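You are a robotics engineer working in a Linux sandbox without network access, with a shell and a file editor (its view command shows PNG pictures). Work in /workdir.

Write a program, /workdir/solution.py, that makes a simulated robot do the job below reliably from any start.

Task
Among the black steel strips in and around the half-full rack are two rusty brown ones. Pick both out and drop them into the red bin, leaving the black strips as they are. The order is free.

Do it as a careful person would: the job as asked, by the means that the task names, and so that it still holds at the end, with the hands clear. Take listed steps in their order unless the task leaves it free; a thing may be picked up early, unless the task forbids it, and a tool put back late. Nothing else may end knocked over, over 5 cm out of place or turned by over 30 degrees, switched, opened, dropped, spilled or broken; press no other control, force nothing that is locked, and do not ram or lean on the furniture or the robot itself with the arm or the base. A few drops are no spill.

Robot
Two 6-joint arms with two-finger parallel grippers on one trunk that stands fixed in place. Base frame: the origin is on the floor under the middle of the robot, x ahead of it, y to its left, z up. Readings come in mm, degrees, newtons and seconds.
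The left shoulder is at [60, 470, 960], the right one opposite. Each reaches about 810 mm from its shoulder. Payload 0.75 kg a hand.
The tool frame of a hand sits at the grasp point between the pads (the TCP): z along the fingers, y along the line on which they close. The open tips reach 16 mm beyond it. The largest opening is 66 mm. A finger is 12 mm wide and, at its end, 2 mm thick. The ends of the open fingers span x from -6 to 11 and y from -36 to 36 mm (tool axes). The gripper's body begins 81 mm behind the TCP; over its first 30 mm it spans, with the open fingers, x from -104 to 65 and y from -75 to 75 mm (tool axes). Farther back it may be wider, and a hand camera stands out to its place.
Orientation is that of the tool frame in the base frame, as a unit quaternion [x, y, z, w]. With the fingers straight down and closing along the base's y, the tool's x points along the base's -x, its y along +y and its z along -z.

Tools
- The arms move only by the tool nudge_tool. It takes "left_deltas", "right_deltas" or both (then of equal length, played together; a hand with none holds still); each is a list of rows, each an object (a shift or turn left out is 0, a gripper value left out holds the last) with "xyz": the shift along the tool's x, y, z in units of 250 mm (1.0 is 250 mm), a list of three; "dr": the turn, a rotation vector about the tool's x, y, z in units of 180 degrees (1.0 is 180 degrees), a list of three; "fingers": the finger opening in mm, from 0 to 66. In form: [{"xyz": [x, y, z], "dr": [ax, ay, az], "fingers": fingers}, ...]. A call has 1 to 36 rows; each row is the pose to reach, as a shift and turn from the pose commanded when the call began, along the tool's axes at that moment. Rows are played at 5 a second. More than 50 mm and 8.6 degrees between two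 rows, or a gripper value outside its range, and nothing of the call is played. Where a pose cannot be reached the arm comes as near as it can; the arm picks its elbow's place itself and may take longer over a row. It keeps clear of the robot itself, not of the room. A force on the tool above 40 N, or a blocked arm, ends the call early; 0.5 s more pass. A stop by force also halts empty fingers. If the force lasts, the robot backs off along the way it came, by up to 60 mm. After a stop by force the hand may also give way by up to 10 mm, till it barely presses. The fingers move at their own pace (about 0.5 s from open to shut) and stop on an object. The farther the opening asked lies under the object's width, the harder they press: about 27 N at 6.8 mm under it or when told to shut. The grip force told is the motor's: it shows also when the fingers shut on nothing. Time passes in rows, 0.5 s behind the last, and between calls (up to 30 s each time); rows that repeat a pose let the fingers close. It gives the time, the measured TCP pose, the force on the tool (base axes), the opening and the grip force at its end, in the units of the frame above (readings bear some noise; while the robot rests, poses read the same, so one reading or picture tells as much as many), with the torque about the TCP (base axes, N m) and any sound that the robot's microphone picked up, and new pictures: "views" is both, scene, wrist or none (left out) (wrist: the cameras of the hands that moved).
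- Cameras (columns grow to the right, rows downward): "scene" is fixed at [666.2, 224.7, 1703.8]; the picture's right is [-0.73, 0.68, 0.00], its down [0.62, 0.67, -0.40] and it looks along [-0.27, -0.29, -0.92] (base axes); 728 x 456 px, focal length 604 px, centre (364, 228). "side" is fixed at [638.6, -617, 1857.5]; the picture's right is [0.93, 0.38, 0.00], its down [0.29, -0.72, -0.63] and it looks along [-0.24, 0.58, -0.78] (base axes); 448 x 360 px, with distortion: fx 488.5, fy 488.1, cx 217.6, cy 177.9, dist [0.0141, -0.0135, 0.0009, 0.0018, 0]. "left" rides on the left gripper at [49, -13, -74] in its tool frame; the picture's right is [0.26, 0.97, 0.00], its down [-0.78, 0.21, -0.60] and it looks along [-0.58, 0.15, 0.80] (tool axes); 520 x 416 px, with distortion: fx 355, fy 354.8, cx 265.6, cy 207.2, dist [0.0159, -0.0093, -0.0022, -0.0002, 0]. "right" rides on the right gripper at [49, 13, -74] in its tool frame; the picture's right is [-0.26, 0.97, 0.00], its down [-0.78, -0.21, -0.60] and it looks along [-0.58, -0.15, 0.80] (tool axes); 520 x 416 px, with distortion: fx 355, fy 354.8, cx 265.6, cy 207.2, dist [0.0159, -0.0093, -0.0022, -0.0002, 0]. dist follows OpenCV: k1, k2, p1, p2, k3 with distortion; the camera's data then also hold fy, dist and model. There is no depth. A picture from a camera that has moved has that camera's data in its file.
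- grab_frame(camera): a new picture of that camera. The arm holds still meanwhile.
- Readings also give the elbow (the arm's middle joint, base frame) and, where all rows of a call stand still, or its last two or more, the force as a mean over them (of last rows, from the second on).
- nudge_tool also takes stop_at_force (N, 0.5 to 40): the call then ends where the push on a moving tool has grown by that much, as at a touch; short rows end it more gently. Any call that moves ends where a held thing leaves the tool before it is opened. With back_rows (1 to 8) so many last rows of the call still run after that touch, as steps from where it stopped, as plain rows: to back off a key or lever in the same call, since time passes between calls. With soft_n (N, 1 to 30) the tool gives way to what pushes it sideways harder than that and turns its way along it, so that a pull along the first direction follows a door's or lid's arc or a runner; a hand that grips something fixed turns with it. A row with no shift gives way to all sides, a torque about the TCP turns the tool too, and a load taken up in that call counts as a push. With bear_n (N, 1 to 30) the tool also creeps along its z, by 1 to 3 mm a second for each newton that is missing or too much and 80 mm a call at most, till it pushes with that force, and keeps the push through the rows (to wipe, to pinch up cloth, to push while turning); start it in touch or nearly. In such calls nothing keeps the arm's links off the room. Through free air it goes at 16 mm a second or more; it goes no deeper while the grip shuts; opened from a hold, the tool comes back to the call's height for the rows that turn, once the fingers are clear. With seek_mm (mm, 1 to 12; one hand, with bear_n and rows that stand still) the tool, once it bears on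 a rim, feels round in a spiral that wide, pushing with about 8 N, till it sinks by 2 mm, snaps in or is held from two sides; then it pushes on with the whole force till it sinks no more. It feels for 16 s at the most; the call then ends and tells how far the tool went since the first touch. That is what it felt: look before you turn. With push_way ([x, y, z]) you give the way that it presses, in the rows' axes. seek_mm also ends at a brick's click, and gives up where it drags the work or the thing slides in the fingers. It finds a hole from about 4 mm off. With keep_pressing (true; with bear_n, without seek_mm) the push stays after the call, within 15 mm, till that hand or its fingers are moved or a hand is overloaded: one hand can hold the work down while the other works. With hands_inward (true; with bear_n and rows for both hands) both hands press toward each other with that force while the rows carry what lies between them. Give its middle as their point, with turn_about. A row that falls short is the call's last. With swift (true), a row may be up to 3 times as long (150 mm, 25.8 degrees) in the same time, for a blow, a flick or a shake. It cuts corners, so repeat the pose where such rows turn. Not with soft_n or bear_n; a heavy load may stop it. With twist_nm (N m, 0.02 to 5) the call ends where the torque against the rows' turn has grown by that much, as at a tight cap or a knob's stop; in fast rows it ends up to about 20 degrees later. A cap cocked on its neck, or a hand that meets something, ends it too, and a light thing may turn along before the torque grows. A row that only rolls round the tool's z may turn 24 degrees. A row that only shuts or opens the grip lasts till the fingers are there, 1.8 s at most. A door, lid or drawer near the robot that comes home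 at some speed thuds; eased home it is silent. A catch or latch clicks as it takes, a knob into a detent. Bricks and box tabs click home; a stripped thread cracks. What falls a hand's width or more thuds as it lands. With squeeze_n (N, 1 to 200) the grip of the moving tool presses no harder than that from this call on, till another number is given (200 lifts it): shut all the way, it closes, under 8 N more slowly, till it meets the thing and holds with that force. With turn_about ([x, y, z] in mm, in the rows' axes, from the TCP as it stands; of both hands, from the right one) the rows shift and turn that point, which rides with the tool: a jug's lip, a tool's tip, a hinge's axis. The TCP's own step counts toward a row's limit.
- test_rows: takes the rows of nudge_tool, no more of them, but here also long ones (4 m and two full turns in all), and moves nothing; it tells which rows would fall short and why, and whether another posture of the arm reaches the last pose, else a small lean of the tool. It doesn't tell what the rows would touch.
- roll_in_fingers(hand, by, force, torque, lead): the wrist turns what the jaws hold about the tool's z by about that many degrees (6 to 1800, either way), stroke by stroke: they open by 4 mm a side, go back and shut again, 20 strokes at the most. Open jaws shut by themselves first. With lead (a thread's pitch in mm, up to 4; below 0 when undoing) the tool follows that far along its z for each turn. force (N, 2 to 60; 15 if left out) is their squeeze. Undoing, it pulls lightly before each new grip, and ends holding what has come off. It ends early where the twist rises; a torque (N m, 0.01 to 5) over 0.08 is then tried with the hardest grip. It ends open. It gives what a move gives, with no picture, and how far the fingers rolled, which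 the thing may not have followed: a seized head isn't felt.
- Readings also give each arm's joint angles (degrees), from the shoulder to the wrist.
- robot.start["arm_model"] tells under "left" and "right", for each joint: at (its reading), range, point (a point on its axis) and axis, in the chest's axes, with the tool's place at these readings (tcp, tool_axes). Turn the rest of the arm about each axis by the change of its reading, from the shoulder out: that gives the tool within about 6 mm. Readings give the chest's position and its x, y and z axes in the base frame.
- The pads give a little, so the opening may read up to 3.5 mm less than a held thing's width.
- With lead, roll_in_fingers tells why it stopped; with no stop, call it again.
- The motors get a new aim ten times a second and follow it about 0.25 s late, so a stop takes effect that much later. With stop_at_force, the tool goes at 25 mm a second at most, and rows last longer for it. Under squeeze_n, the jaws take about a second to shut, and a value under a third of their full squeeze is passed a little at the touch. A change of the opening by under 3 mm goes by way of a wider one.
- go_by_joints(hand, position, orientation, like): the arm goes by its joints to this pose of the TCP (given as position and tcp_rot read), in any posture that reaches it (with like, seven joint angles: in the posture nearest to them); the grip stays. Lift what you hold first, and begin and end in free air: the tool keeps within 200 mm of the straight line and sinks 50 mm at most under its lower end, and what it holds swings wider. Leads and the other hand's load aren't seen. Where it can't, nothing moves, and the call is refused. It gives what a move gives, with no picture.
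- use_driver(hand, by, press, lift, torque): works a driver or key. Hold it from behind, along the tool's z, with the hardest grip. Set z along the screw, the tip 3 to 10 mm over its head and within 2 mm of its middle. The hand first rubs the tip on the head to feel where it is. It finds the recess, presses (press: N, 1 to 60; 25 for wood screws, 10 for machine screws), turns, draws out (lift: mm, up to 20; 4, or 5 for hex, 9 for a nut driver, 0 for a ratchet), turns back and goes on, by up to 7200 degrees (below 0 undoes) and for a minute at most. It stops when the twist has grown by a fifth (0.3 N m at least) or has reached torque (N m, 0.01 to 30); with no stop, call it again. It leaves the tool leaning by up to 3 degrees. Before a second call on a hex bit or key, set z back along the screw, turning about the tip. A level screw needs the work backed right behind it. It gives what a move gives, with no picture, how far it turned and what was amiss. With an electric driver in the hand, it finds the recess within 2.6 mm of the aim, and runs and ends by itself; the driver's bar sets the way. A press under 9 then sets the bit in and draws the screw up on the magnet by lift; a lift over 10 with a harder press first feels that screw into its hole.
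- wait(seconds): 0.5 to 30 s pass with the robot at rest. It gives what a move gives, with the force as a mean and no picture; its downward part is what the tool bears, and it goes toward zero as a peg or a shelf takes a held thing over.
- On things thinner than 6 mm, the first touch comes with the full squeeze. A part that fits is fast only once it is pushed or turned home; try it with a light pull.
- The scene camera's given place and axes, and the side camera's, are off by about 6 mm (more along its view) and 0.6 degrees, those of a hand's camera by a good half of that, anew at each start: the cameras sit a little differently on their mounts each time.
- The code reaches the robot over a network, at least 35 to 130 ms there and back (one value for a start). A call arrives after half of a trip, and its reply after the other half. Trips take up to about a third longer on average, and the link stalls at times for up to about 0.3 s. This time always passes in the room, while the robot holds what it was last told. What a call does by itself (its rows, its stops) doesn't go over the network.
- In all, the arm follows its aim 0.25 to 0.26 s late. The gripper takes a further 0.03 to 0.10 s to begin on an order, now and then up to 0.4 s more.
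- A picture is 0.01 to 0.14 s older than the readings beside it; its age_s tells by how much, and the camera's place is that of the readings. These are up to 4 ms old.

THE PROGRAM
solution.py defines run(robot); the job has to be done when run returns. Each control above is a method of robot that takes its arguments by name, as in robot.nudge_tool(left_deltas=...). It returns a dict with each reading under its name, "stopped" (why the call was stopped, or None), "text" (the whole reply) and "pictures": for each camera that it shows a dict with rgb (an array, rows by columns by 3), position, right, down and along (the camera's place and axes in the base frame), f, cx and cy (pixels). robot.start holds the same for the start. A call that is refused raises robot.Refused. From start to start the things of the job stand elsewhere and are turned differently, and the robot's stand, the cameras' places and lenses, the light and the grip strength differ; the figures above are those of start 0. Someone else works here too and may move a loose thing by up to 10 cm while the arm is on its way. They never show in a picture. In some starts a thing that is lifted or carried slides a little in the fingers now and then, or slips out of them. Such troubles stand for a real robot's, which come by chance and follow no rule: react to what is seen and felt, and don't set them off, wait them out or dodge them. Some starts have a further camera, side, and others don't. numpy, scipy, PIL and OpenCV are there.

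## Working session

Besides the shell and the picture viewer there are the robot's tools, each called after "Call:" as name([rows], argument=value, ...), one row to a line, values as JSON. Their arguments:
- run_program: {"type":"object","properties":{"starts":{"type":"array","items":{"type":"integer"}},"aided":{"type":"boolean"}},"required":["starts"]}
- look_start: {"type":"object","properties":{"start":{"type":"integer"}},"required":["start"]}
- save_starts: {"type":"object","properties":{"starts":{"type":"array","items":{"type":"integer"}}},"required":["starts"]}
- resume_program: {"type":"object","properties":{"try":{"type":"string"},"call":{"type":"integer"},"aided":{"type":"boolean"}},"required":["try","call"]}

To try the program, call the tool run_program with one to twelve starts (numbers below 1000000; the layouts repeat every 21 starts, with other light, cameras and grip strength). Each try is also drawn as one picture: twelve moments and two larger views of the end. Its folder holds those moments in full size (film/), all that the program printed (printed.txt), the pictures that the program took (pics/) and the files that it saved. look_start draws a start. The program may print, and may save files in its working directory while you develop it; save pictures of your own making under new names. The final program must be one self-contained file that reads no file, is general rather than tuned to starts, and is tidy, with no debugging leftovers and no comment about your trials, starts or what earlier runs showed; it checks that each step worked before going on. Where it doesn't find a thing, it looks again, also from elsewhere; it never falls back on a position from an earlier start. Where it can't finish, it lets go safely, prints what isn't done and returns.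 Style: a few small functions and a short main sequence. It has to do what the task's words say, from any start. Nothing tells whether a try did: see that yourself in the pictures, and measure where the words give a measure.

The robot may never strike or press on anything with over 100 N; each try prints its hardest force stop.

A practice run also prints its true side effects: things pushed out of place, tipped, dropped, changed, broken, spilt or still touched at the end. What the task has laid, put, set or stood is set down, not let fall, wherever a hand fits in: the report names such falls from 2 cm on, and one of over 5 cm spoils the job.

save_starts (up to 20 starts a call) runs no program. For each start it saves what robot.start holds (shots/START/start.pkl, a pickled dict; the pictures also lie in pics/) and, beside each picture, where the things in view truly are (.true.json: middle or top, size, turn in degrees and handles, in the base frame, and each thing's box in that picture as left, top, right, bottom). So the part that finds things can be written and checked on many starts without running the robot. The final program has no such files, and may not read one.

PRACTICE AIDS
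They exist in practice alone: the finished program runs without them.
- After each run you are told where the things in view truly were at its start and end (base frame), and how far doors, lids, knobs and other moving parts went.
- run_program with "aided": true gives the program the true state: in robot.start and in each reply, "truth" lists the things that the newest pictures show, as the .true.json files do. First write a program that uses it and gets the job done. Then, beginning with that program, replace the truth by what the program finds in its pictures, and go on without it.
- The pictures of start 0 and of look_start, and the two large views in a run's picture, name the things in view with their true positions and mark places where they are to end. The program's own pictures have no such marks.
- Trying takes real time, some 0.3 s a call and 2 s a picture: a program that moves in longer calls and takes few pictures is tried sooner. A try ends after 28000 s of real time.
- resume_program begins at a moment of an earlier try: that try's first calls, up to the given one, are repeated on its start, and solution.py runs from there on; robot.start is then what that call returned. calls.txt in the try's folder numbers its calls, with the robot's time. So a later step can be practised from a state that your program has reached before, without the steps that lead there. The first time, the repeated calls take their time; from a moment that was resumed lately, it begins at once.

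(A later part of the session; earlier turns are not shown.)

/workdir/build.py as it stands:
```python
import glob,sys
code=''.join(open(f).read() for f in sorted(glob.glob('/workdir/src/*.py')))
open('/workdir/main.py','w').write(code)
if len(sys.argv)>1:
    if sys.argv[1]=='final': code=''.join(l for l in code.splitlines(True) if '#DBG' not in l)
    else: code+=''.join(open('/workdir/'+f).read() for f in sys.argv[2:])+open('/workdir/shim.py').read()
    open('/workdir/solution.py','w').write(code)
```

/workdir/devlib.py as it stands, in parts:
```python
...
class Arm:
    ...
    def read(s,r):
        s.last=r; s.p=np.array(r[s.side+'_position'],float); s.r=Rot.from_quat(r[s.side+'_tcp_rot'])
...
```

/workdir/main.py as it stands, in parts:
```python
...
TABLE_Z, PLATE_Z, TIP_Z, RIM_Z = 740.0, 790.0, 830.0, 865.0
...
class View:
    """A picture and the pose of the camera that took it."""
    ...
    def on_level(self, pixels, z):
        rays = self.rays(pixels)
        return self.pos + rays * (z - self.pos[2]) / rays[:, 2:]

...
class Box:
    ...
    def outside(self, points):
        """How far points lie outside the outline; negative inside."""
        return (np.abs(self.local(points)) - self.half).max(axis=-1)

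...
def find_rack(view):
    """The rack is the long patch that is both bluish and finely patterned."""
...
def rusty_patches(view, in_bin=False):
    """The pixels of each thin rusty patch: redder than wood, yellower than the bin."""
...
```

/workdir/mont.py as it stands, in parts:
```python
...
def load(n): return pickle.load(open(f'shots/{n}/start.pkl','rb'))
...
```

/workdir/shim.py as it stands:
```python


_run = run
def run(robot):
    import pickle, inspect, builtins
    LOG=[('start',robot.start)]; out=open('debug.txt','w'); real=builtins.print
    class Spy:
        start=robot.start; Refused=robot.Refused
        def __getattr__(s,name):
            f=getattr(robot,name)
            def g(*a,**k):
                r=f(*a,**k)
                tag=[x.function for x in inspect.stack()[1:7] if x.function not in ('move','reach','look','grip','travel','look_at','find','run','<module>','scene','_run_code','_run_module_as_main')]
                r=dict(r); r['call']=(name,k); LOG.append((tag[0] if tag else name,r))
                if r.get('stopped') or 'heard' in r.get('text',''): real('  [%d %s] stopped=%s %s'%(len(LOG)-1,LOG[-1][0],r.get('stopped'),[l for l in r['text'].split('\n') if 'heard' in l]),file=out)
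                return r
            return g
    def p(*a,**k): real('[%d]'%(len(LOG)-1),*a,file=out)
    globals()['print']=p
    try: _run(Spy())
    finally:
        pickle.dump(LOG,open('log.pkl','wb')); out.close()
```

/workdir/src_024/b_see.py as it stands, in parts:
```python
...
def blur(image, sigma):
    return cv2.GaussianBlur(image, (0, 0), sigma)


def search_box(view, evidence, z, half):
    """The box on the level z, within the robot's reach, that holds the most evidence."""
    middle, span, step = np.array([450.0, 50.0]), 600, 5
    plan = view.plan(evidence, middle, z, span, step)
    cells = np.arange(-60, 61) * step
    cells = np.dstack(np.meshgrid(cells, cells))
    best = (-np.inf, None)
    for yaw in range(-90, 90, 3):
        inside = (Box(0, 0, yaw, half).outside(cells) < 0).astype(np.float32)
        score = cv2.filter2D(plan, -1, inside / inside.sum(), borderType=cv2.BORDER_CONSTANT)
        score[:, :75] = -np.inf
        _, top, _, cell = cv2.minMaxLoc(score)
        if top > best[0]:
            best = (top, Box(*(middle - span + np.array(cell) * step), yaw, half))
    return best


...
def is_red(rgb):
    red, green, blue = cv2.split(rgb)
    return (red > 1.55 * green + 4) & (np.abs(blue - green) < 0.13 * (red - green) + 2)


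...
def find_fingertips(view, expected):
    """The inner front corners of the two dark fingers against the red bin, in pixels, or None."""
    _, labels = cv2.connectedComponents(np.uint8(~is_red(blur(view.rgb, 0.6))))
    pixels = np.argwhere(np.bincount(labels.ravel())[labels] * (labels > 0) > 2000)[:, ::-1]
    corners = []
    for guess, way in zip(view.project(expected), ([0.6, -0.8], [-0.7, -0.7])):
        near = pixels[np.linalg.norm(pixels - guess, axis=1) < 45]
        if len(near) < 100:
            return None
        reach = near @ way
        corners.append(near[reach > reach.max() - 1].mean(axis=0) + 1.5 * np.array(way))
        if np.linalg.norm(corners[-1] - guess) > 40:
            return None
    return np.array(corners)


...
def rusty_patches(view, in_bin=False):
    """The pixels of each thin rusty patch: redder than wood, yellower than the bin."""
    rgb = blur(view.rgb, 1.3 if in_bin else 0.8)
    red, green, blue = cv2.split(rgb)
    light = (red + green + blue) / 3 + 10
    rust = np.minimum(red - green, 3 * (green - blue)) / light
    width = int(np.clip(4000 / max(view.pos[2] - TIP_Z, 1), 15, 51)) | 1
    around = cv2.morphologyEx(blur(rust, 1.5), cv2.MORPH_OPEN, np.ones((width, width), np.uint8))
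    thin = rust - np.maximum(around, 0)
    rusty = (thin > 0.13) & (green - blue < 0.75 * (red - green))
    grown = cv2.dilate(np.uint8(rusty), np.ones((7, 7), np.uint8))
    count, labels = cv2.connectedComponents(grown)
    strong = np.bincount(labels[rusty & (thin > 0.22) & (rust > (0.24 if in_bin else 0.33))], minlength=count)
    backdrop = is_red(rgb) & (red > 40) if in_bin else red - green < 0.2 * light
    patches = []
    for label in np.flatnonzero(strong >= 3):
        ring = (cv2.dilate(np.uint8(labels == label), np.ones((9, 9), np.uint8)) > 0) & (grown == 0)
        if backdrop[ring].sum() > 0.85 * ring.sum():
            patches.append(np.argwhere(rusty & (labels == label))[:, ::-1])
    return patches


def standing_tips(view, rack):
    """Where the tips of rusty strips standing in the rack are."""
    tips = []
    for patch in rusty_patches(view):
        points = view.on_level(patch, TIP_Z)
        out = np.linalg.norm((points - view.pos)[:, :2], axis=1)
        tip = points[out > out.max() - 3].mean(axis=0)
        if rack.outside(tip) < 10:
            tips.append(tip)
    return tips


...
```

View /tmp/o.png

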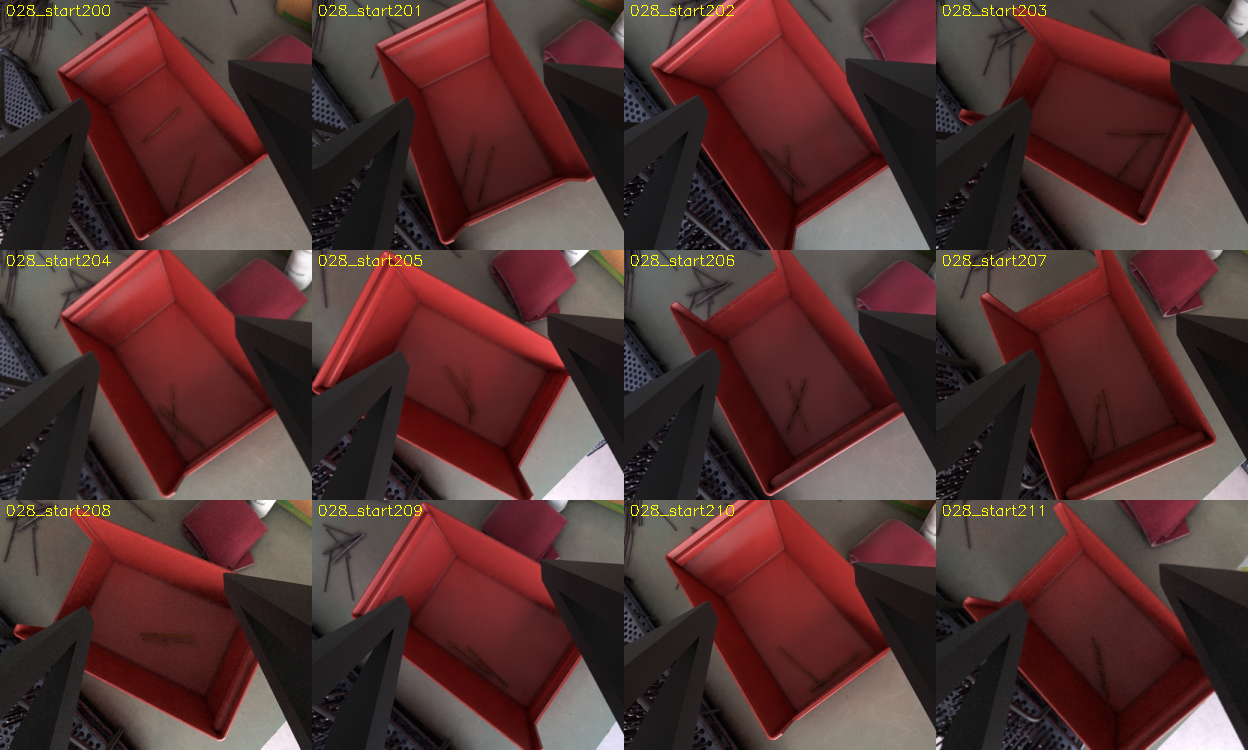

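```bash
cd /workdir && cat > t_cnt.py <<'E'
import glob,pickle,numpy as np
from main import *
D=[]
for f in sorted(glob.glob('runs/0*_start*/log.pkl')):
    b=int(f[5:8])
    if b not in (12,19,20,24,28): continue
    L=pickle.load(open(f,'rb')); drops=0
    for t,r in L:
        c=r.get('call')
        if c and c[0]=='nudge_tool' and t=='deliver' and c[1]['right_deltas'][0].get('fingers')==30: drops+=1
        if c and c[0]=='grab_frame' and t=='check_bin' and c[1]['camera']=='right':
            v=View(r['pictures']['right'])
            px=np.vstack([np.zeros((0,2))]+rusty_patches(v,in_bin=True))
            D.append((f[5:-8],drops,v.on_level(px,TABLE_Z+7)[:,:2]@[1,1j] if len(px) else np.zeros(0)))
pickle.dump(D,open('/tmp/D.pkl','wb')); print(len(D))
E
python3 t_cnt.py; cat > t_cnt2.py <<'E'
import pickle,numpy as np
D=pickle.load(open('/tmp/D.pkl','rb'))
def lines(points,cut):
    out=[]
    while len(out)<2 and len(points)>30:
        turned=points*np.exp(1j*np.radians(np.arange(180)))[:,None]
        lanes=((row.real,np.abs(row.imag-lane)) for row in turned for lane in np.unique(row.imag.round()))
        along,off=max(lanes,key=lambda l:np.clip(3.5-l[1],0,None).sum())
        out.append((len(np.unique(along[off<2.5].round())),int((off<cut).sum()))); points=points[off>cut]
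    return out+[(0,0)]*2
for cut in (4,5,6):
    R=[(n,d,lines(p,cut)) for n,d,p in D]
    print('cut',cut)
    print(' one: top second',sorted([(l[1],n[4:]) for n,d,l in R if d==1])[-6:])
    print(' two: low second',sorted([(l[1],n[4:]) for n,d,l in R if d==2])[:9])
E
python3 t_cnt2.py
```

```text
80
cut 4
 one: top second [((0, 0), 'start45'), ((0, 0), 'start45'), ((18, 71), 'start39'), ((34, 105), 'start211'), ((38, 116), 'start139'), ((63, 218), 'start208')]
 two: low second [((51, 224), 'start36'), ((52, 208), 'start158'), ((58, 190), 'start107'), ((60, 138), 'start45'), ((64, 133), 'start211'), ((64, 314), 'start37'), ((66, 377), 'start31'), ((67, 354), 'start41'), ((70, 299), 'start28')]
cut 5
 one: top second [((0, 0), 'start45'), ((0, 0), 'start45'), ((18, 84), 'start39'), ((34, 108), 'start211'), ((38, 114), 'start139'), ((63, 234), 'start208')]
 two: low second [((41, 89), 'start45'), ((44, 160), 'start36'), ((50, 195), 'start158'), ((51, 165), 'start107'), ((57, 266), 'start37'), ((60, 312), 'start41'), ((60, 333), 'start31'), ((61, 193), 'start211'), ((66, 281), 'start28')]
cut 6
 one: top second [((0, 0), 'start45'), ((0, 0), 'start45'), ((18, 89), 'start39'), ((34, 113), 'start211'), ((37, 108), 'start139'), ((63, 257), 'start208')]
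 two: low second [((16, 56), 'start45'), ((36, 103), 'start36'), ((46, 141), 'start107'), ((48, 185), 'start158'), ((49, 182), 'start211'), ((49, 193), 'start37'), ((50, 270), 'start41'), ((55, 288), 'start31'), ((62, 308), 'start27')]
```

```bash
cd /workdir && cat > t_cnt3.py <<'E'
import glob,pickle,numpy as np,cv2
from main import *
ims=[]
for d in ('028_start208','028_start211','024_start139'):
    L=pickle.load(open(f'runs/{d}/log.pkl','rb'))
    r=[r for t,r in L if t=='check_bin' and r['call'][0]=='grab_frame' and r['call'][1]['camera']=='right'][0]
    v=View(r['pictures']['right']); im=v.rgb.astype(np.uint8)[...,::-1].copy(); ov=im.copy()
    for p in rusty_patches(v,True): ov[p[:,1],p[:,0]]=(0,255,0)
    ims.append(np.vstack([im,ov]))
cv2.imwrite('/tmp/o.png',cv2.resize(np.hstack(ims),None,fx=0.8,fy=0.8))
E
python3 t_cnt3.py
```

```text
(no output)
```

View /tmp/o.png

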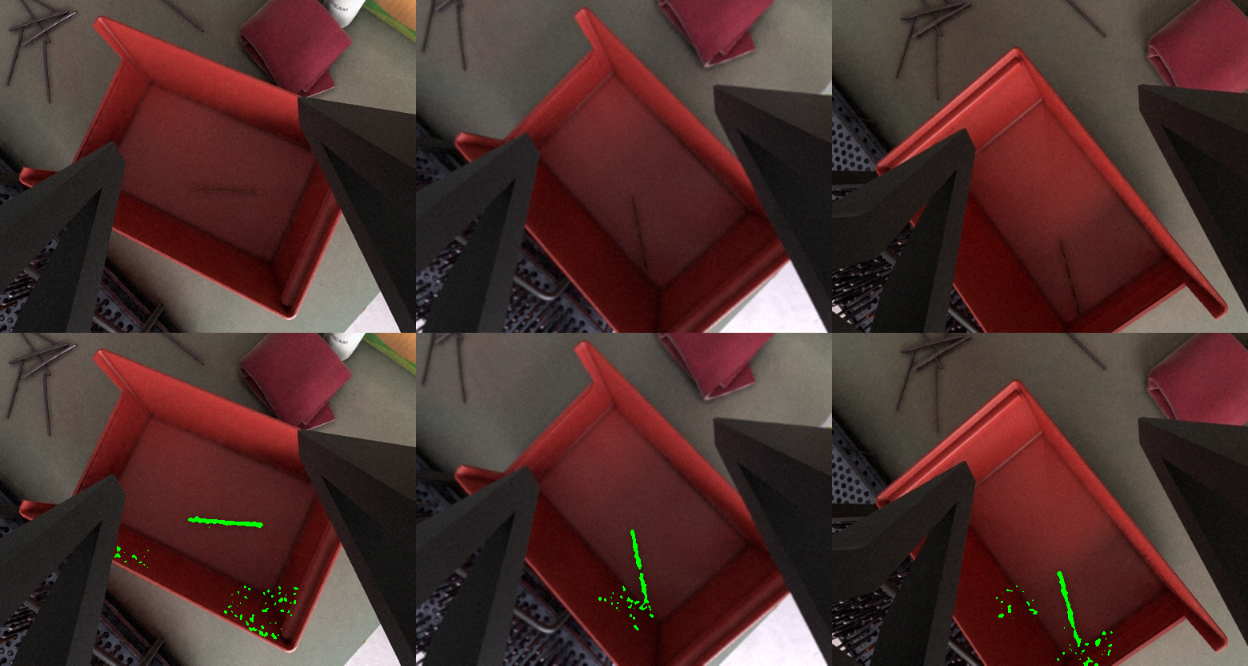

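```bash
cd /workdir && python3 - <<'E'
p='src/b_see.py'; s=open(p).read()
s=s.replace('''def search_box(''','''def without_specks(mask, area):
    _, labels = cv2.connectedComponents(np.uint8(mask))
    return mask & (np.bincount(labels.ravel())[labels] > area)


def search_box(''',1)
s=s.replace('''    _, labels = cv2.connectedComponents(np.uint8(~is_red(blur(view.rgb, 0.6))))
    pixels = np.argwhere(np.bincount(labels.ravel())[labels] * (labels > 0) > 2000)[:, ::-1]
''','''    pixels = np.argwhere(without_specks(~is_red(blur(view.rgb, 0.6)), 2000))[:, ::-1]
''')
s=s.replace('''    rusty = (thin > 0.13) & (green - blue < 0.75 * (red - green))
''','''    rusty = without_specks((thin > 0.13) & (green - blue < 0.75 * (red - green)), 60 if in_bin else 0)
''')
open(p,'w').write(s)
E
python3 build.py; python3 t_cnt.py; sed -i 's/for cut in (4,5,6)/for cut in (4,)/' t_cnt2.py; python3 t_cnt2.py; python3 - <<'E'
import pickle
D=pickle.load(open('/tmp/D.pkl','rb'))
print(sorted((len(p),n,d) for n,d,p in D)[:6])
E
```

```text
80
cut 4
 one: top second [((0, 0), 'start42'), ((0, 0), 'start43'), ((0, 0), 'start44'), ((0, 0), 'start45'), ((0, 0), 'start45'), ((14, 57), 'start39')]
 two: low second [((45, 182), 'start158'), ((49, 96), 'start211'), ((51, 224), 'start36'), ((58, 190), 'start107'), ((60, 138), 'start45'), ((64, 314), 'start37'), ((66, 377), 'start31'), ((67, 354), 'start41'), ((69, 346), 'start139')]
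[(214, '024_start107', 1), (257, '020_start41', 1), (322, '019_start28', 1), (332, '028_start209', 1), (398, '020_start34', 1), (407, '019_start25', 1)]
```

```bash
cd /workdir && cat > t_fp.py <<'E'
import glob,pickle,numpy as np,cv2,re
from main import *
L=pickle.load(open('runs/024_start139/log.pkl','rb'))
v=View(L[38][1]['pictures']['right']); im=v.rgb.astype(np.uint8)[...,::-1].copy(); ov=im.copy()
for p in rusty_patches(v): 
    ov[p[:,1],p[:,0]]=(0,255,0); cv2.circle(ov,tuple(int(x) for x in p.mean(0)),14,(0,255,255),1); print(len(p),p.mean(0))
cv2.imwrite('/tmp/o.png',np.hstack([im,ov]))
for f in sorted(glob.glob('runs/0[12]*_start*/debug.txt')):
    if int(f[5:8]) not in (12,19,20,24,28): continue
    s=[eval(l.split('survey')[1]) for l in open(f) if '] survey' in l]
    n=[len(x) for x in s]
    if n not in ([2,1],[1,1]): print(f,s)
E
python3 t_fp.py
```

```text
1521 [333.12886259 105.11900066]
92 [199.72826087 111.93478261]
runs/012_start16/debug.txt [[[302.0, 38.0, 830.0]], [], [[299.0, -91.0, 830.0]]]
runs/024_start139/debug.txt [[[309.0, 43.0, 830.0], [306.0, -85.0, 830.0]], [[388.0, 69.0, 830.0], [310.0, 44.0, 830.0]]]
```

View /tmp/o.png

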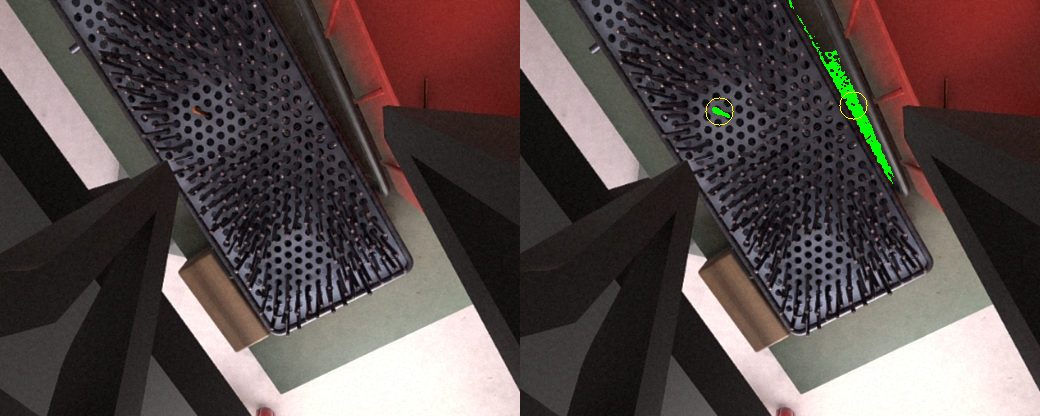

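```bash
cd /workdir && cat > t_ext.py <<'E'
import glob,pickle,numpy as np
from main import *
from multiprocessing import Pool
def one(f):
    L=pickle.load(open(f,'rb')); out=[]
    rack=find_rack(View(L[0][1]['pictures']['scene']))
    for i,(t,r) in enumerate(L):
        c=r.get('call')
        if c and c[0]=='grab_frame' and t in('survey','locate') and c[1]['camera']=='right':
            v=View(r['pictures']['right'])
            for p in rusty_patches(v):
                q=v.on_level(p,TIP_Z)
                if rack.outside(q).min()<10: out.append((round(np.ptp(q,axis=0).max()),f[5:-8],i,t))
    return out
fs=[f for f in sorted(glob.glob('runs/0*_start*/log.pkl')) if int(f[5:8]) in (12,19,20,24,28)]
R=sorted(sum(Pool(4).map(one,fs),[])); print(len(R),R[-10:])
E
python3 t_ext.py
```

```text
528 [(25, '024_start135', 14, 'locate'), (25, '028_start200', 16, 'locate'), (27, '028_start210', 16, 'locate'), (28, '024_start139', 9, 'locate'), (29, '020_start36', 14, 'locate'), (46, '020_start34', 20, 'locate'), (52, '020_start34', 18, 'locate'), (54, '024_start139', 9, 'locate'), (107, '024_start139', 12, 'locate'), (130, '024_start139', 38, 'survey')]
```

```bash
cd /workdir && python3 - <<'E'
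p='src/b_see.py'; s=open(p).read()
s=s.replace("        if rack.outside(tip) < 10:\n","        if rack.outside(tip) < 10 and np.ptp(points, axis=0).max() < 50:\n")
open(p,'w').write(s)
E
python3 build.py dev
```

```text
(no output)
```

Call:
run_program(starts=[139,26,13,135,107])

```text
start 139: the program ran to its end; ended at 85 s after 69 calls; force stops 0; side effects: none; picture: runs/029_start139/film.png
truly, at the start (base frame, mm): rusty strip middle [310.0, 32.0, 788.0], turned 67.0 degrees; reject bin middle [527.0, 32.0, 802.0], turned -6.0 degrees; rusty strip middle [313.0, -98.0, 788.0], turned 127.0 degrees; racked strip middle [319.0, -142.0, 788.0], turned 11.0 degrees; racked strip middle [329.0, -143.0, 788.0], turned -54.0 degrees; racked strip middle [307.0, -141.0, 788.0], turned 143.0 degrees; racked strip middle [338.0, -141.0, 788.0], turned 125.0 degrees; racked strip middle [322.0, -133.0, 788.0], turned -165.0 degrees; racked strip middle [314.0, -134.0, 788.0], turned -40.0 degrees; racked strip middle [298.0, -141.0, 788.0], turned 109.0 degrees; racked strip middle [334.0, -133.0, 788.0], turned 16.0 degrees; racked strip middle [304.0, -133.0, 788.0], turned -1.0 degrees; racked strip middle [349.0, -142.0, 788.0], turned 13.0 degrees; racked strip middle [344.0, -133.0, 788.0], turned 8.0 degrees; racked strip middle [327.0, -124.0, 788.0], turned 157.0 degrees; racked strip middle [338.0, -126.0, 788.0], turned -117.0 degrees
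truly, at the end (base frame, mm): rusty strip middle [492.0, -25.0, 748.0], turned -118.0 degrees; reject bin middle [527.0, 32.0, 802.0], turned -5.0 degrees; rusty strip middle [483.0, -25.0, 745.0], turned -138.0 degrees; racked strip middle [317.0, -142.0, 788.0], turned 14.0 degrees; racked strip middle [307.0, -141.0, 788.0], turned 143.0 degrees; racked strip middle [298.0, -141.0, 788.0], turned 109.0 degrees; racked strip middle [288.0, -141.0, 788.0], turned -83.0 degrees; racked strip middle [277.0, -142.0, 788.0], turned 47.0 degrees; racked strip middle [328.0, -141.0, 787.0], turned -26.0 degrees; racked strip middle [337.0, -141.0, 788.0], turned 125.0 degrees; racked strip middle [347.0, -142.0, 788.0], turned 10.0 degrees; racked strip middle [302.0, -133.0, 787.0], turned 30.0 degrees; racked strip middle [322.0, -133.0, 788.0], turned -165.0 degrees; racked strip middle [312.0, -132.0, 787.0], turned -56.0 degrees; racked strip middle [293.0, -132.0, 788.0], turned 93.0 degrees; racked strip middle [332.0, -134.0, 787.0], turned 13.0 degrees

start 26: the program ran to its end; ended at 81 s after 74 calls; force stops 0; side effects: none; picture: runs/029_start26/film.png
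truly, at the start (base frame, mm): rusty strip middle [310.0, 82.0, 788.0], turned 67.0 degrees; reject bin middle [507.0, -67.0, 802.0], turned 177.0 degrees; rusty strip middle [313.0, -48.0, 788.0], turned 127.0 degrees; racked strip middle [329.0, -93.0, 788.0], turned -54.0 degrees; racked strip middle [338.0, -91.0, 788.0], turned 125.0 degrees; racked strip middle [319.0, -92.0, 788.0], turned 11.0 degrees; racked strip middle [349.0, -92.0, 788.0], turned 13.0 degrees; racked strip middle [307.0, -91.0, 788.0], turned 143.0 degrees; racked strip middle [322.0, -83.0, 788.0], turned -165.0 degrees; racked strip middle [334.0, -83.0, 788.0], turned 16.0 degrees; racked strip middle [358.0, -91.0, 788.0], turned 73.0 degrees; racked strip middle [314.0, -84.0, 788.0], turned -40.0 degrees; racked strip middle [344.0, -83.0, 788.0], turned 8.0 degrees; racked strip middle [354.0, -84.0, 788.0], turned -5.0 degrees; racked strip middle [304.0, -83.0, 788.0], turned -1.0 degrees; racked strip middle [338.0, -76.0, 788.0], turned -117.0 degrees
truly, at the end (base frame, mm): rusty strip middle [454.0, -47.0, 746.0], turned 101.0 degrees; reject bin middle [507.0, -67.0, 802.0], turned 177.0 degrees; rusty strip middle [496.0, -95.0, 745.0], turned -91.0 degrees; racked strip middle [298.0, -92.0, 788.0], turned 107.0 degrees; racked strip middle [309.0, -92.0, 788.0], turned 145.0 degrees; racked strip middle [317.0, -92.0, 787.0], turned 20.0 degrees; racked strip middle [277.0, -92.0, 787.0], turned 40.0 degrees; racked strip middle [288.0, -91.0, 788.0], turned -82.0 degrees; racked strip middle [328.0, -91.0, 788.0], turned -33.0 degrees; racked strip middle [338.0, -93.0, 788.0], turned 135.0 degrees; racked strip middle [347.0, -92.0, 787.0], turned 16.0 degrees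; racked strip middle [358.0, -91.0, 788.0], turned 73.0 degrees; racked strip middle [302.0, -83.0, 787.0], turned -24.0 degrees; racked strip middle [312.0, -82.0, 787.0], turned -39.0 degrees; racked strip middle [324.0, -83.0, 788.0], turned -165.0 degrees; racked strip middle [284.0, -83.0, 788.0], turned 164.0 degrees

start 13: the program ran to its end; ended at 80 s after 71 calls; force stops 0; side effects: none; picture: runs/029_start13/film.png
truly, at the start (base frame, mm): rusty strip middle [310.0, 32.0, 788.0], turned 67.0 degrees; reject bin middle [527.0, 32.0, 802.0], turned -6.0 degrees; rusty strip middle [313.0, -98.0, 788.0], turned 127.0 degrees; racked strip middle [276.0, 75.0, 788.0], turned -27.0 degrees; racked strip middle [280.0, 67.0, 788.0], turned 123.0 degrees; racked strip middle [286.0, 74.0, 788.0], turned -48.0 degrees; racked strip middle [280.0, 84.0, 788.0], turned -177.0 degrees; racked strip middle [290.0, 65.0, 788.0], turned -99.0 degrees; racked strip middle [284.0, 58.0, 788.0], turned -168.0 degrees; racked strip middle [290.0, 85.0, 788.0], turned 121.0 degrees; racked strip middle [276.0, 91.0, 788.0], turned -92.0 degrees; racked strip middle [296.0, 76.0, 788.0], turned 64.0 degrees; racked strip middle [285.0, 92.0, 788.0], turned -174.0 degrees; racked strip middle [280.0, 48.0, 788.0], turned -71.0 degrees; racked strip middle [296.0, 59.0, 788.0], turned 66.0 degrees; racked strip middle [299.0, 66.0, 788.0], turned 168.0 degrees
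truly, at the end (base frame, mm): rusty strip middle [517.0, -56.0, 746.0], turned -121.0 degrees; reject bin middle [555.0, -13.0, 802.0], turned -6.0 degrees; rusty strip middle [490.0, -29.0, 746.0], turned -94.0 degrees; racked strip middle [309.0, -142.0, 788.0], turned 145.0 degrees; racked strip middle [317.0, -142.0, 787.0], turned 25.0 degrees; racked strip middle [298.0, -141.0, 788.0], turned 109.0 degrees; racked strip middle [288.0, -141.0, 788.0], turned -83.0 degrees; racked strip middle [277.0, -142.0, 787.0], turned 40.0 degrees; racked strip middle [328.0, -141.0, 787.0], turned -20.0 degrees; racked strip middle [338.0, -142.0, 788.0], turned 133.0 degrees; racked strip middle [347.0, -142.0, 787.0], turned 20.0 degrees; racked strip middle [302.0, -133.0, 787.0], turned -26.0 degrees; racked strip middle [312.0, -132.0, 787.0], turned -52.0 degrees; racked strip middle [284.0, -133.0, 788.0], turned 163.0 degrees; racked strip middle [324.0, -133.0, 788.0], turned -164.0 degrees; racked strip middle [293.0, -132.0, 788.0], turned 92.0 degrees

start 135: the program ran to its end; ended at 80 s after 70 calls; force stops 0; side effects: none; picture: runs/029_start135/film.png
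truly, at the start (base frame, mm): rusty strip middle [307.0, 32.0, 789.0], turned 147.0 degrees; reject bin middle [510.0, 0.0, 802.0], turned 0.0 degrees; rusty strip middle [310.0, -99.0, 790.0], turned 178.0 degrees; racked strip middle [365.0, -141.0, 792.0], turned 134.0 degrees; racked strip middle [376.0, -141.0, 792.0], turned 138.0 degrees; racked strip middle [354.0, -142.0, 791.0], turned 143.0 degrees; racked strip middle [335.0, -143.0, 790.0], turned 177.0 degrees; racked strip middle [370.0, -134.0, 792.0], turned 179.0 degrees; racked strip middle [361.0, -133.0, 791.0], turned 140.0 degrees; racked strip middle [365.0, -125.0, 792.0], turned 153.0 degrees; racked strip middle [375.0, -125.0, 792.0], turned 179.0 degrees; racked strip middle [355.0, -125.0, 791.0], turned 157.0 degrees; racked strip middle [336.0, -126.0, 791.0], turned -141.0 degrees; racked strip middle [360.0, -116.0, 791.0], turned 147.0 degrees; racked strip middle [351.0, -117.0, 791.0], turned 179.0 degrees; racked strip middle [371.0, -115.0, 792.0], turned -178.0 degrees
truly, at the end (base frame, mm): rusty strip middle [483.0, -60.0, 746.0], turned -124.0 degrees; reject bin middle [510.0, 0.0, 802.0], turned 0.0 degrees; rusty strip middle [475.0, -54.0, 746.0], turned -134.0 degrees; racked strip middle [307.0, -141.0, 788.0], turned 143.0 degrees; racked strip middle [298.0, -141.0, 788.0], turned 110.0 degrees; racked strip middle [317.0, -142.0, 787.0], turned -30.0 degrees; racked strip middle [277.0, -142.0, 787.0], turned -29.0 degrees; racked strip middle [287.0, -141.0, 788.0], turned -141.0 degrees; racked strip middle [327.0, -141.0, 787.0], turned -26.0 degrees; racked strip middle [337.0, -143.0, 788.0], turned 179.0 degrees; racked strip middle [347.0, -142.0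, 787.0], turned -30.0 degrees; racked strip middle [302.0, -133.0, 787.0], turned -30.0 degrees; racked strip middle [284.0, -133.0, 788.0], turned 153.0 degrees; racked strip middle [293.0, -132.0, 788.0], turned 91.0 degrees; racked strip middle [312.0, -132.0, 787.0], turned -27.0 degrees; racked strip middle [274.0, -133.0, 787.0], turned 158.0 degrees

start 107: the program ran to its end; ended at 86 s after 72 calls; force stops 0; side effects: none; picture: runs/029_start107/film.png
truly, at the start (base frame, mm): rusty strip middle [310.0, 81.0, 788.0], turned 72.0 degrees; reject bin middle [523.0, 86.0, 802.0], turned 2.0 degrees; rusty strip middle [314.0, -49.0, 788.0], turned 131.0 degrees; racked strip middle [279.0, -75.0, 788.0], turned -34.0 degrees; racked strip middle [282.0, -66.0, 787.0], turned 32.0 degrees; racked strip middle [287.0, -75.0, 788.0], turned 22.0 degrees; racked strip middle [294.0, -67.0, 788.0], turned -79.0 degrees; racked strip middle [272.0, -66.0, 788.0], turned -166.0 degrees; racked strip middle [284.0, -83.0, 788.0], turned 162.0 degrees; racked strip middle [279.0, -57.0, 788.0], turned -38.0 degrees; racked strip middle [298.0, -75.0, 788.0], turned -125.0 degrees; racked strip middle [274.0, -83.0, 788.0], turned 153.0 degrees; racked strip middle [293.0, -84.0, 787.0], turned 91.0 degrees; racked strip middle [283.0, -49.0, 788.0], turned 33.0 degrees; racked strip middle [278.0, -92.0, 788.0], turned 40.0 degrees; racked strip middle [288.0, -93.0, 788.0], turned -79.0 degrees
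truly, at the end (base frame, mm): rusty strip middle [462.0, 42.0, 745.0], turned -85.0 degrees; reject bin middle [523.0, 86.0, 802.0], turned 2.0 degrees; rusty strip middle [478.0, 25.0, 746.0], turned -103.0 degrees; racked strip middle [298.0, -92.0, 788.0], turned 105.0 degrees; racked strip middle [309.0, -92.0, 787.0], turned 147.0 degrees; racked strip middle [288.0, -93.0, 788.0], turned -79.0 degrees; racked strip middle [317.0, -92.0, 788.0], turned 14.0 degrees; racked strip middle [329.0, -93.0, 788.0], turned -55.0 degrees; racked strip middle [278.0, -92.0, 788.0], turned 40.0 degrees; racked strip middle [293.0, -84.0, 787.0], turned 90.0 degrees; racked strip middle [314.0, -84.0, 788.0], turned -40.0 degrees; racked strip middle [302.0, -83.0, 788.0], turned -9.0 degrees; racked strip middle [322.0, -84.0, 788.0], turned -165.0 degrees; racked strip middle [284.0, -83.0, 788.0], turned 161.0 degrees; racked strip middle [274.0, -83.0, 788.0], turned 153.0 degrees; racked strip middle [298.0, -75.0, 788.0], turned -125.0 degrees
```

```bash
cd /workdir && for d in 029_start13 029_start139 029_start26 012_start26 024_start139; do echo $d; grep -E "\] bin|COUNT|heard|not work" runs/$d/debug.txt; done; ls runs | grep -E "start(26|13)$" | tr '\n' ' '; sed -n 28,37p runs/024_start139/calls.txt | cut -c1-150; cat t_26.py | head -30
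```

```text
029_start13
[32] bin [512.  25. 910.] [520.  35.] 1.0
[37] COUNT 1
[65] bin [534. -20. 910.] [548. -10.] 1.0
[70] COUNT 2
029_start139
[32] bin [520.  31. 909.] [530.  41.] 1.0
[37] COUNT 1
[63] bin [520.  32. 909.] [530.  41.] 1.0
  [64 deliver] stopped=None ['heard: thud']
[68] COUNT 2
029_start26
[32] bin [491. -83. 913.] [505. -80.] 1.2
[38] COUNT 1
[67] bin [491. -86. 906.] [505. -80.] 1.2
[73] COUNT 2
012_start26
[32] bin [490. -83. 905.] [506. -67.] 1.2
[38] COUNT 1
[67] bin [518. -32. 905.] [534. -18.] 1.2
[72] COUNT 2
024_start139
[30] bin [524.  44. 910.] [532.  42.] 1.0
[35] COUNT 2
[63] bin [488.   5. 912.] [495. -35.] 1.0
[69] bin [482. -51. 911.] [496. -37.] 1.0
  [70 deliver] stopped=None ['heard: thud']
[75] COUNT 2
009_start13 012_start26 013_start26 014_start26 015_start26 016_start26 017_start26 018_start13 029_start13 029_start26 28 33.5 s nudge_tool
29 34.9 s nudge_tool
30 35.1 s grab_frame
31 37.5 s nudge_tool
32 38.8 s nudge_tool
33 39.9 s nudge_tool
34 40.9 s nudge_tool
35 41.1 s grab_frame
36 41.6 s grab_frame
37 44.6 s nudge_tool
import pickle,numpy as np,cv2,sys
from main import *
L=pickle.load(open('runs/012_start26/log.pkl','rb'))
ims=[]
for i in (28,32,38,39):
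    p=L[i][1]['pictures']; k=list(p)[0]
    im=cv2.resize(p[k]['rgb'],(int(p[k]['rgb'].shape[1]*456/p[k]['rgb'].shape[0]),456)); 
    im=np.pad(im,((0,0),(0,728-im.shape[1]),(0,0)))
    cv2.putText(im,str(i),(10,30),0,1,(255,255,0),2); ims.append(im)
cv2.imwrite('/tmp/o.png',np.vstack([np.hstack(ims[k:k+2]) for k in range(0,len(ims),2)])[...,::-1])
for i in range(31,41): print(i,L[i][1]['text'][:400].replace('\n',' | ')); print()
```

```bash
cd /workdir && python3 build.py final && python3 - <<'E'
import ast,re
s=open('solution.py').read(); t=ast.parse(s)
print(len(s.splitlines()),'lines; longest',max(map(len,s.splitlines())))
names=[n.id for n in ast.walk(t) if isinstance(n,ast.Name) and isinstance(n.ctx,ast.Load)]+[n.attr for n in ast.walk(t) if isinstance(n,ast.Attribute)]
defs=[n.name for n in ast.walk(t) if isinstance(n,(ast.FunctionDef,ast.ClassDef))]+[n.id for n in ast.walk(t) if isinstance(n,ast.Name) and isinstance(n.ctx,ast.Store)]+[(a.asname or a.name) for n in ast.walk(t) if isinstance(n,(ast.Import,ast.ImportFrom)) for a in n.names]
print('unused',sorted({d for d in defs if d not in names}))
print([l for l in s.splitlines() if re.search(r'print\(|open\(|DBG|truth|pickle',l)])
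print(sorted([(n.end_lineno-n.lineno+1,n.name) for n in ast.walk(t) if isinstance(n,ast.FunctionDef)])[-6:])
E
sed -n '/^def park/,/^def draw_out/p;/^def move_strips/,$p' solution.py
```

```text
629 lines; longest 115
unused ['_', '__init__', 'run']
['        print(f"A step did not work: {trouble}.")', '    print("Both rusty strips are in the bin." if done == 2 else']
[(17, 'move'), (18, 'move_strips'), (18, 'sight_fingertips'), (20, 'rusty_patches'), (22, 'find_bin'), (27, 'snap_to_grid')]
def park(arm, rack):
    """Take the left hand out of the way, round the tall hook at the rack's middle."""
    across, along = rack.local(arm.pos)
    back, aside = min(arm.pos[0], rack.middle[0] - 140), max(arm.pos[1], rack.middle[1] + 170)
    beyond_hook = across > np.interp(arm.pos[2] + BODY_HEIGHT, *HOOK)
    left_of_hook = across + along > 40
    if beyond_hook:
        arm.move(arm.pos + [38, 18, 0], pace=10, rest=2)
    corner = [arm.pos[0], aside, arm.pos[2]] if left_of_hook else [back, arm.pos[1], PARK_Z]
    for stop in (corner, [back, aside, PARK_Z]):
        arm.reach(np.array(stop), within=20)


def draw_out(arm):
def move_strips(arm, tried):
    """Move strips to the bin until both are seen there or no more are found. Returns how many are in it."""
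    drops = done = 0
    for _ in range(8):
        with attempt(arm.robot):
            if not arm.shut():
                rack = find(arm, "rack", find_rack)
                tip = survey(arm, rack, tried)
                if tip is None:
                    break
                tried.append(tip)
                pick(arm, rack, tip)
            bin_ = deliver(arm)
            drops += 1
            done = check_bin(arm, bin_, min(drops, 2))
            if done == 2:
                break
    return done


def finish(arm, tried):
    """Leave the hand open and clear; a strip still in it goes back to where it was taken from."""
    if arm.holding() and tried:
        above = np.r_[tried[-1][:2], CARRY_Z]
        travel(arm, above, 15)
        arm.reach(tried[-1] + 50 * UP, stance(above, 15))
        arm.grip(NARROW)
    travel(arm, ASIDE, 25, fingers=OPEN)


def run(robot):
    arm, tried = Arm(robot, "right"), []
    with attempt(robot):
        park(Arm(robot, "left"), find(arm, "rack", find_rack))
    with attempt(robot):
        sight_fingertips(arm)
    done = move_strips(arm, tried)
    with attempt(robot):
        finish(arm, tried)
    print("Both rusty strips are in the bin." if done == 2 else
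          f"Not done: {2 - done} of the two rusty strips not seen in the bin.")
```

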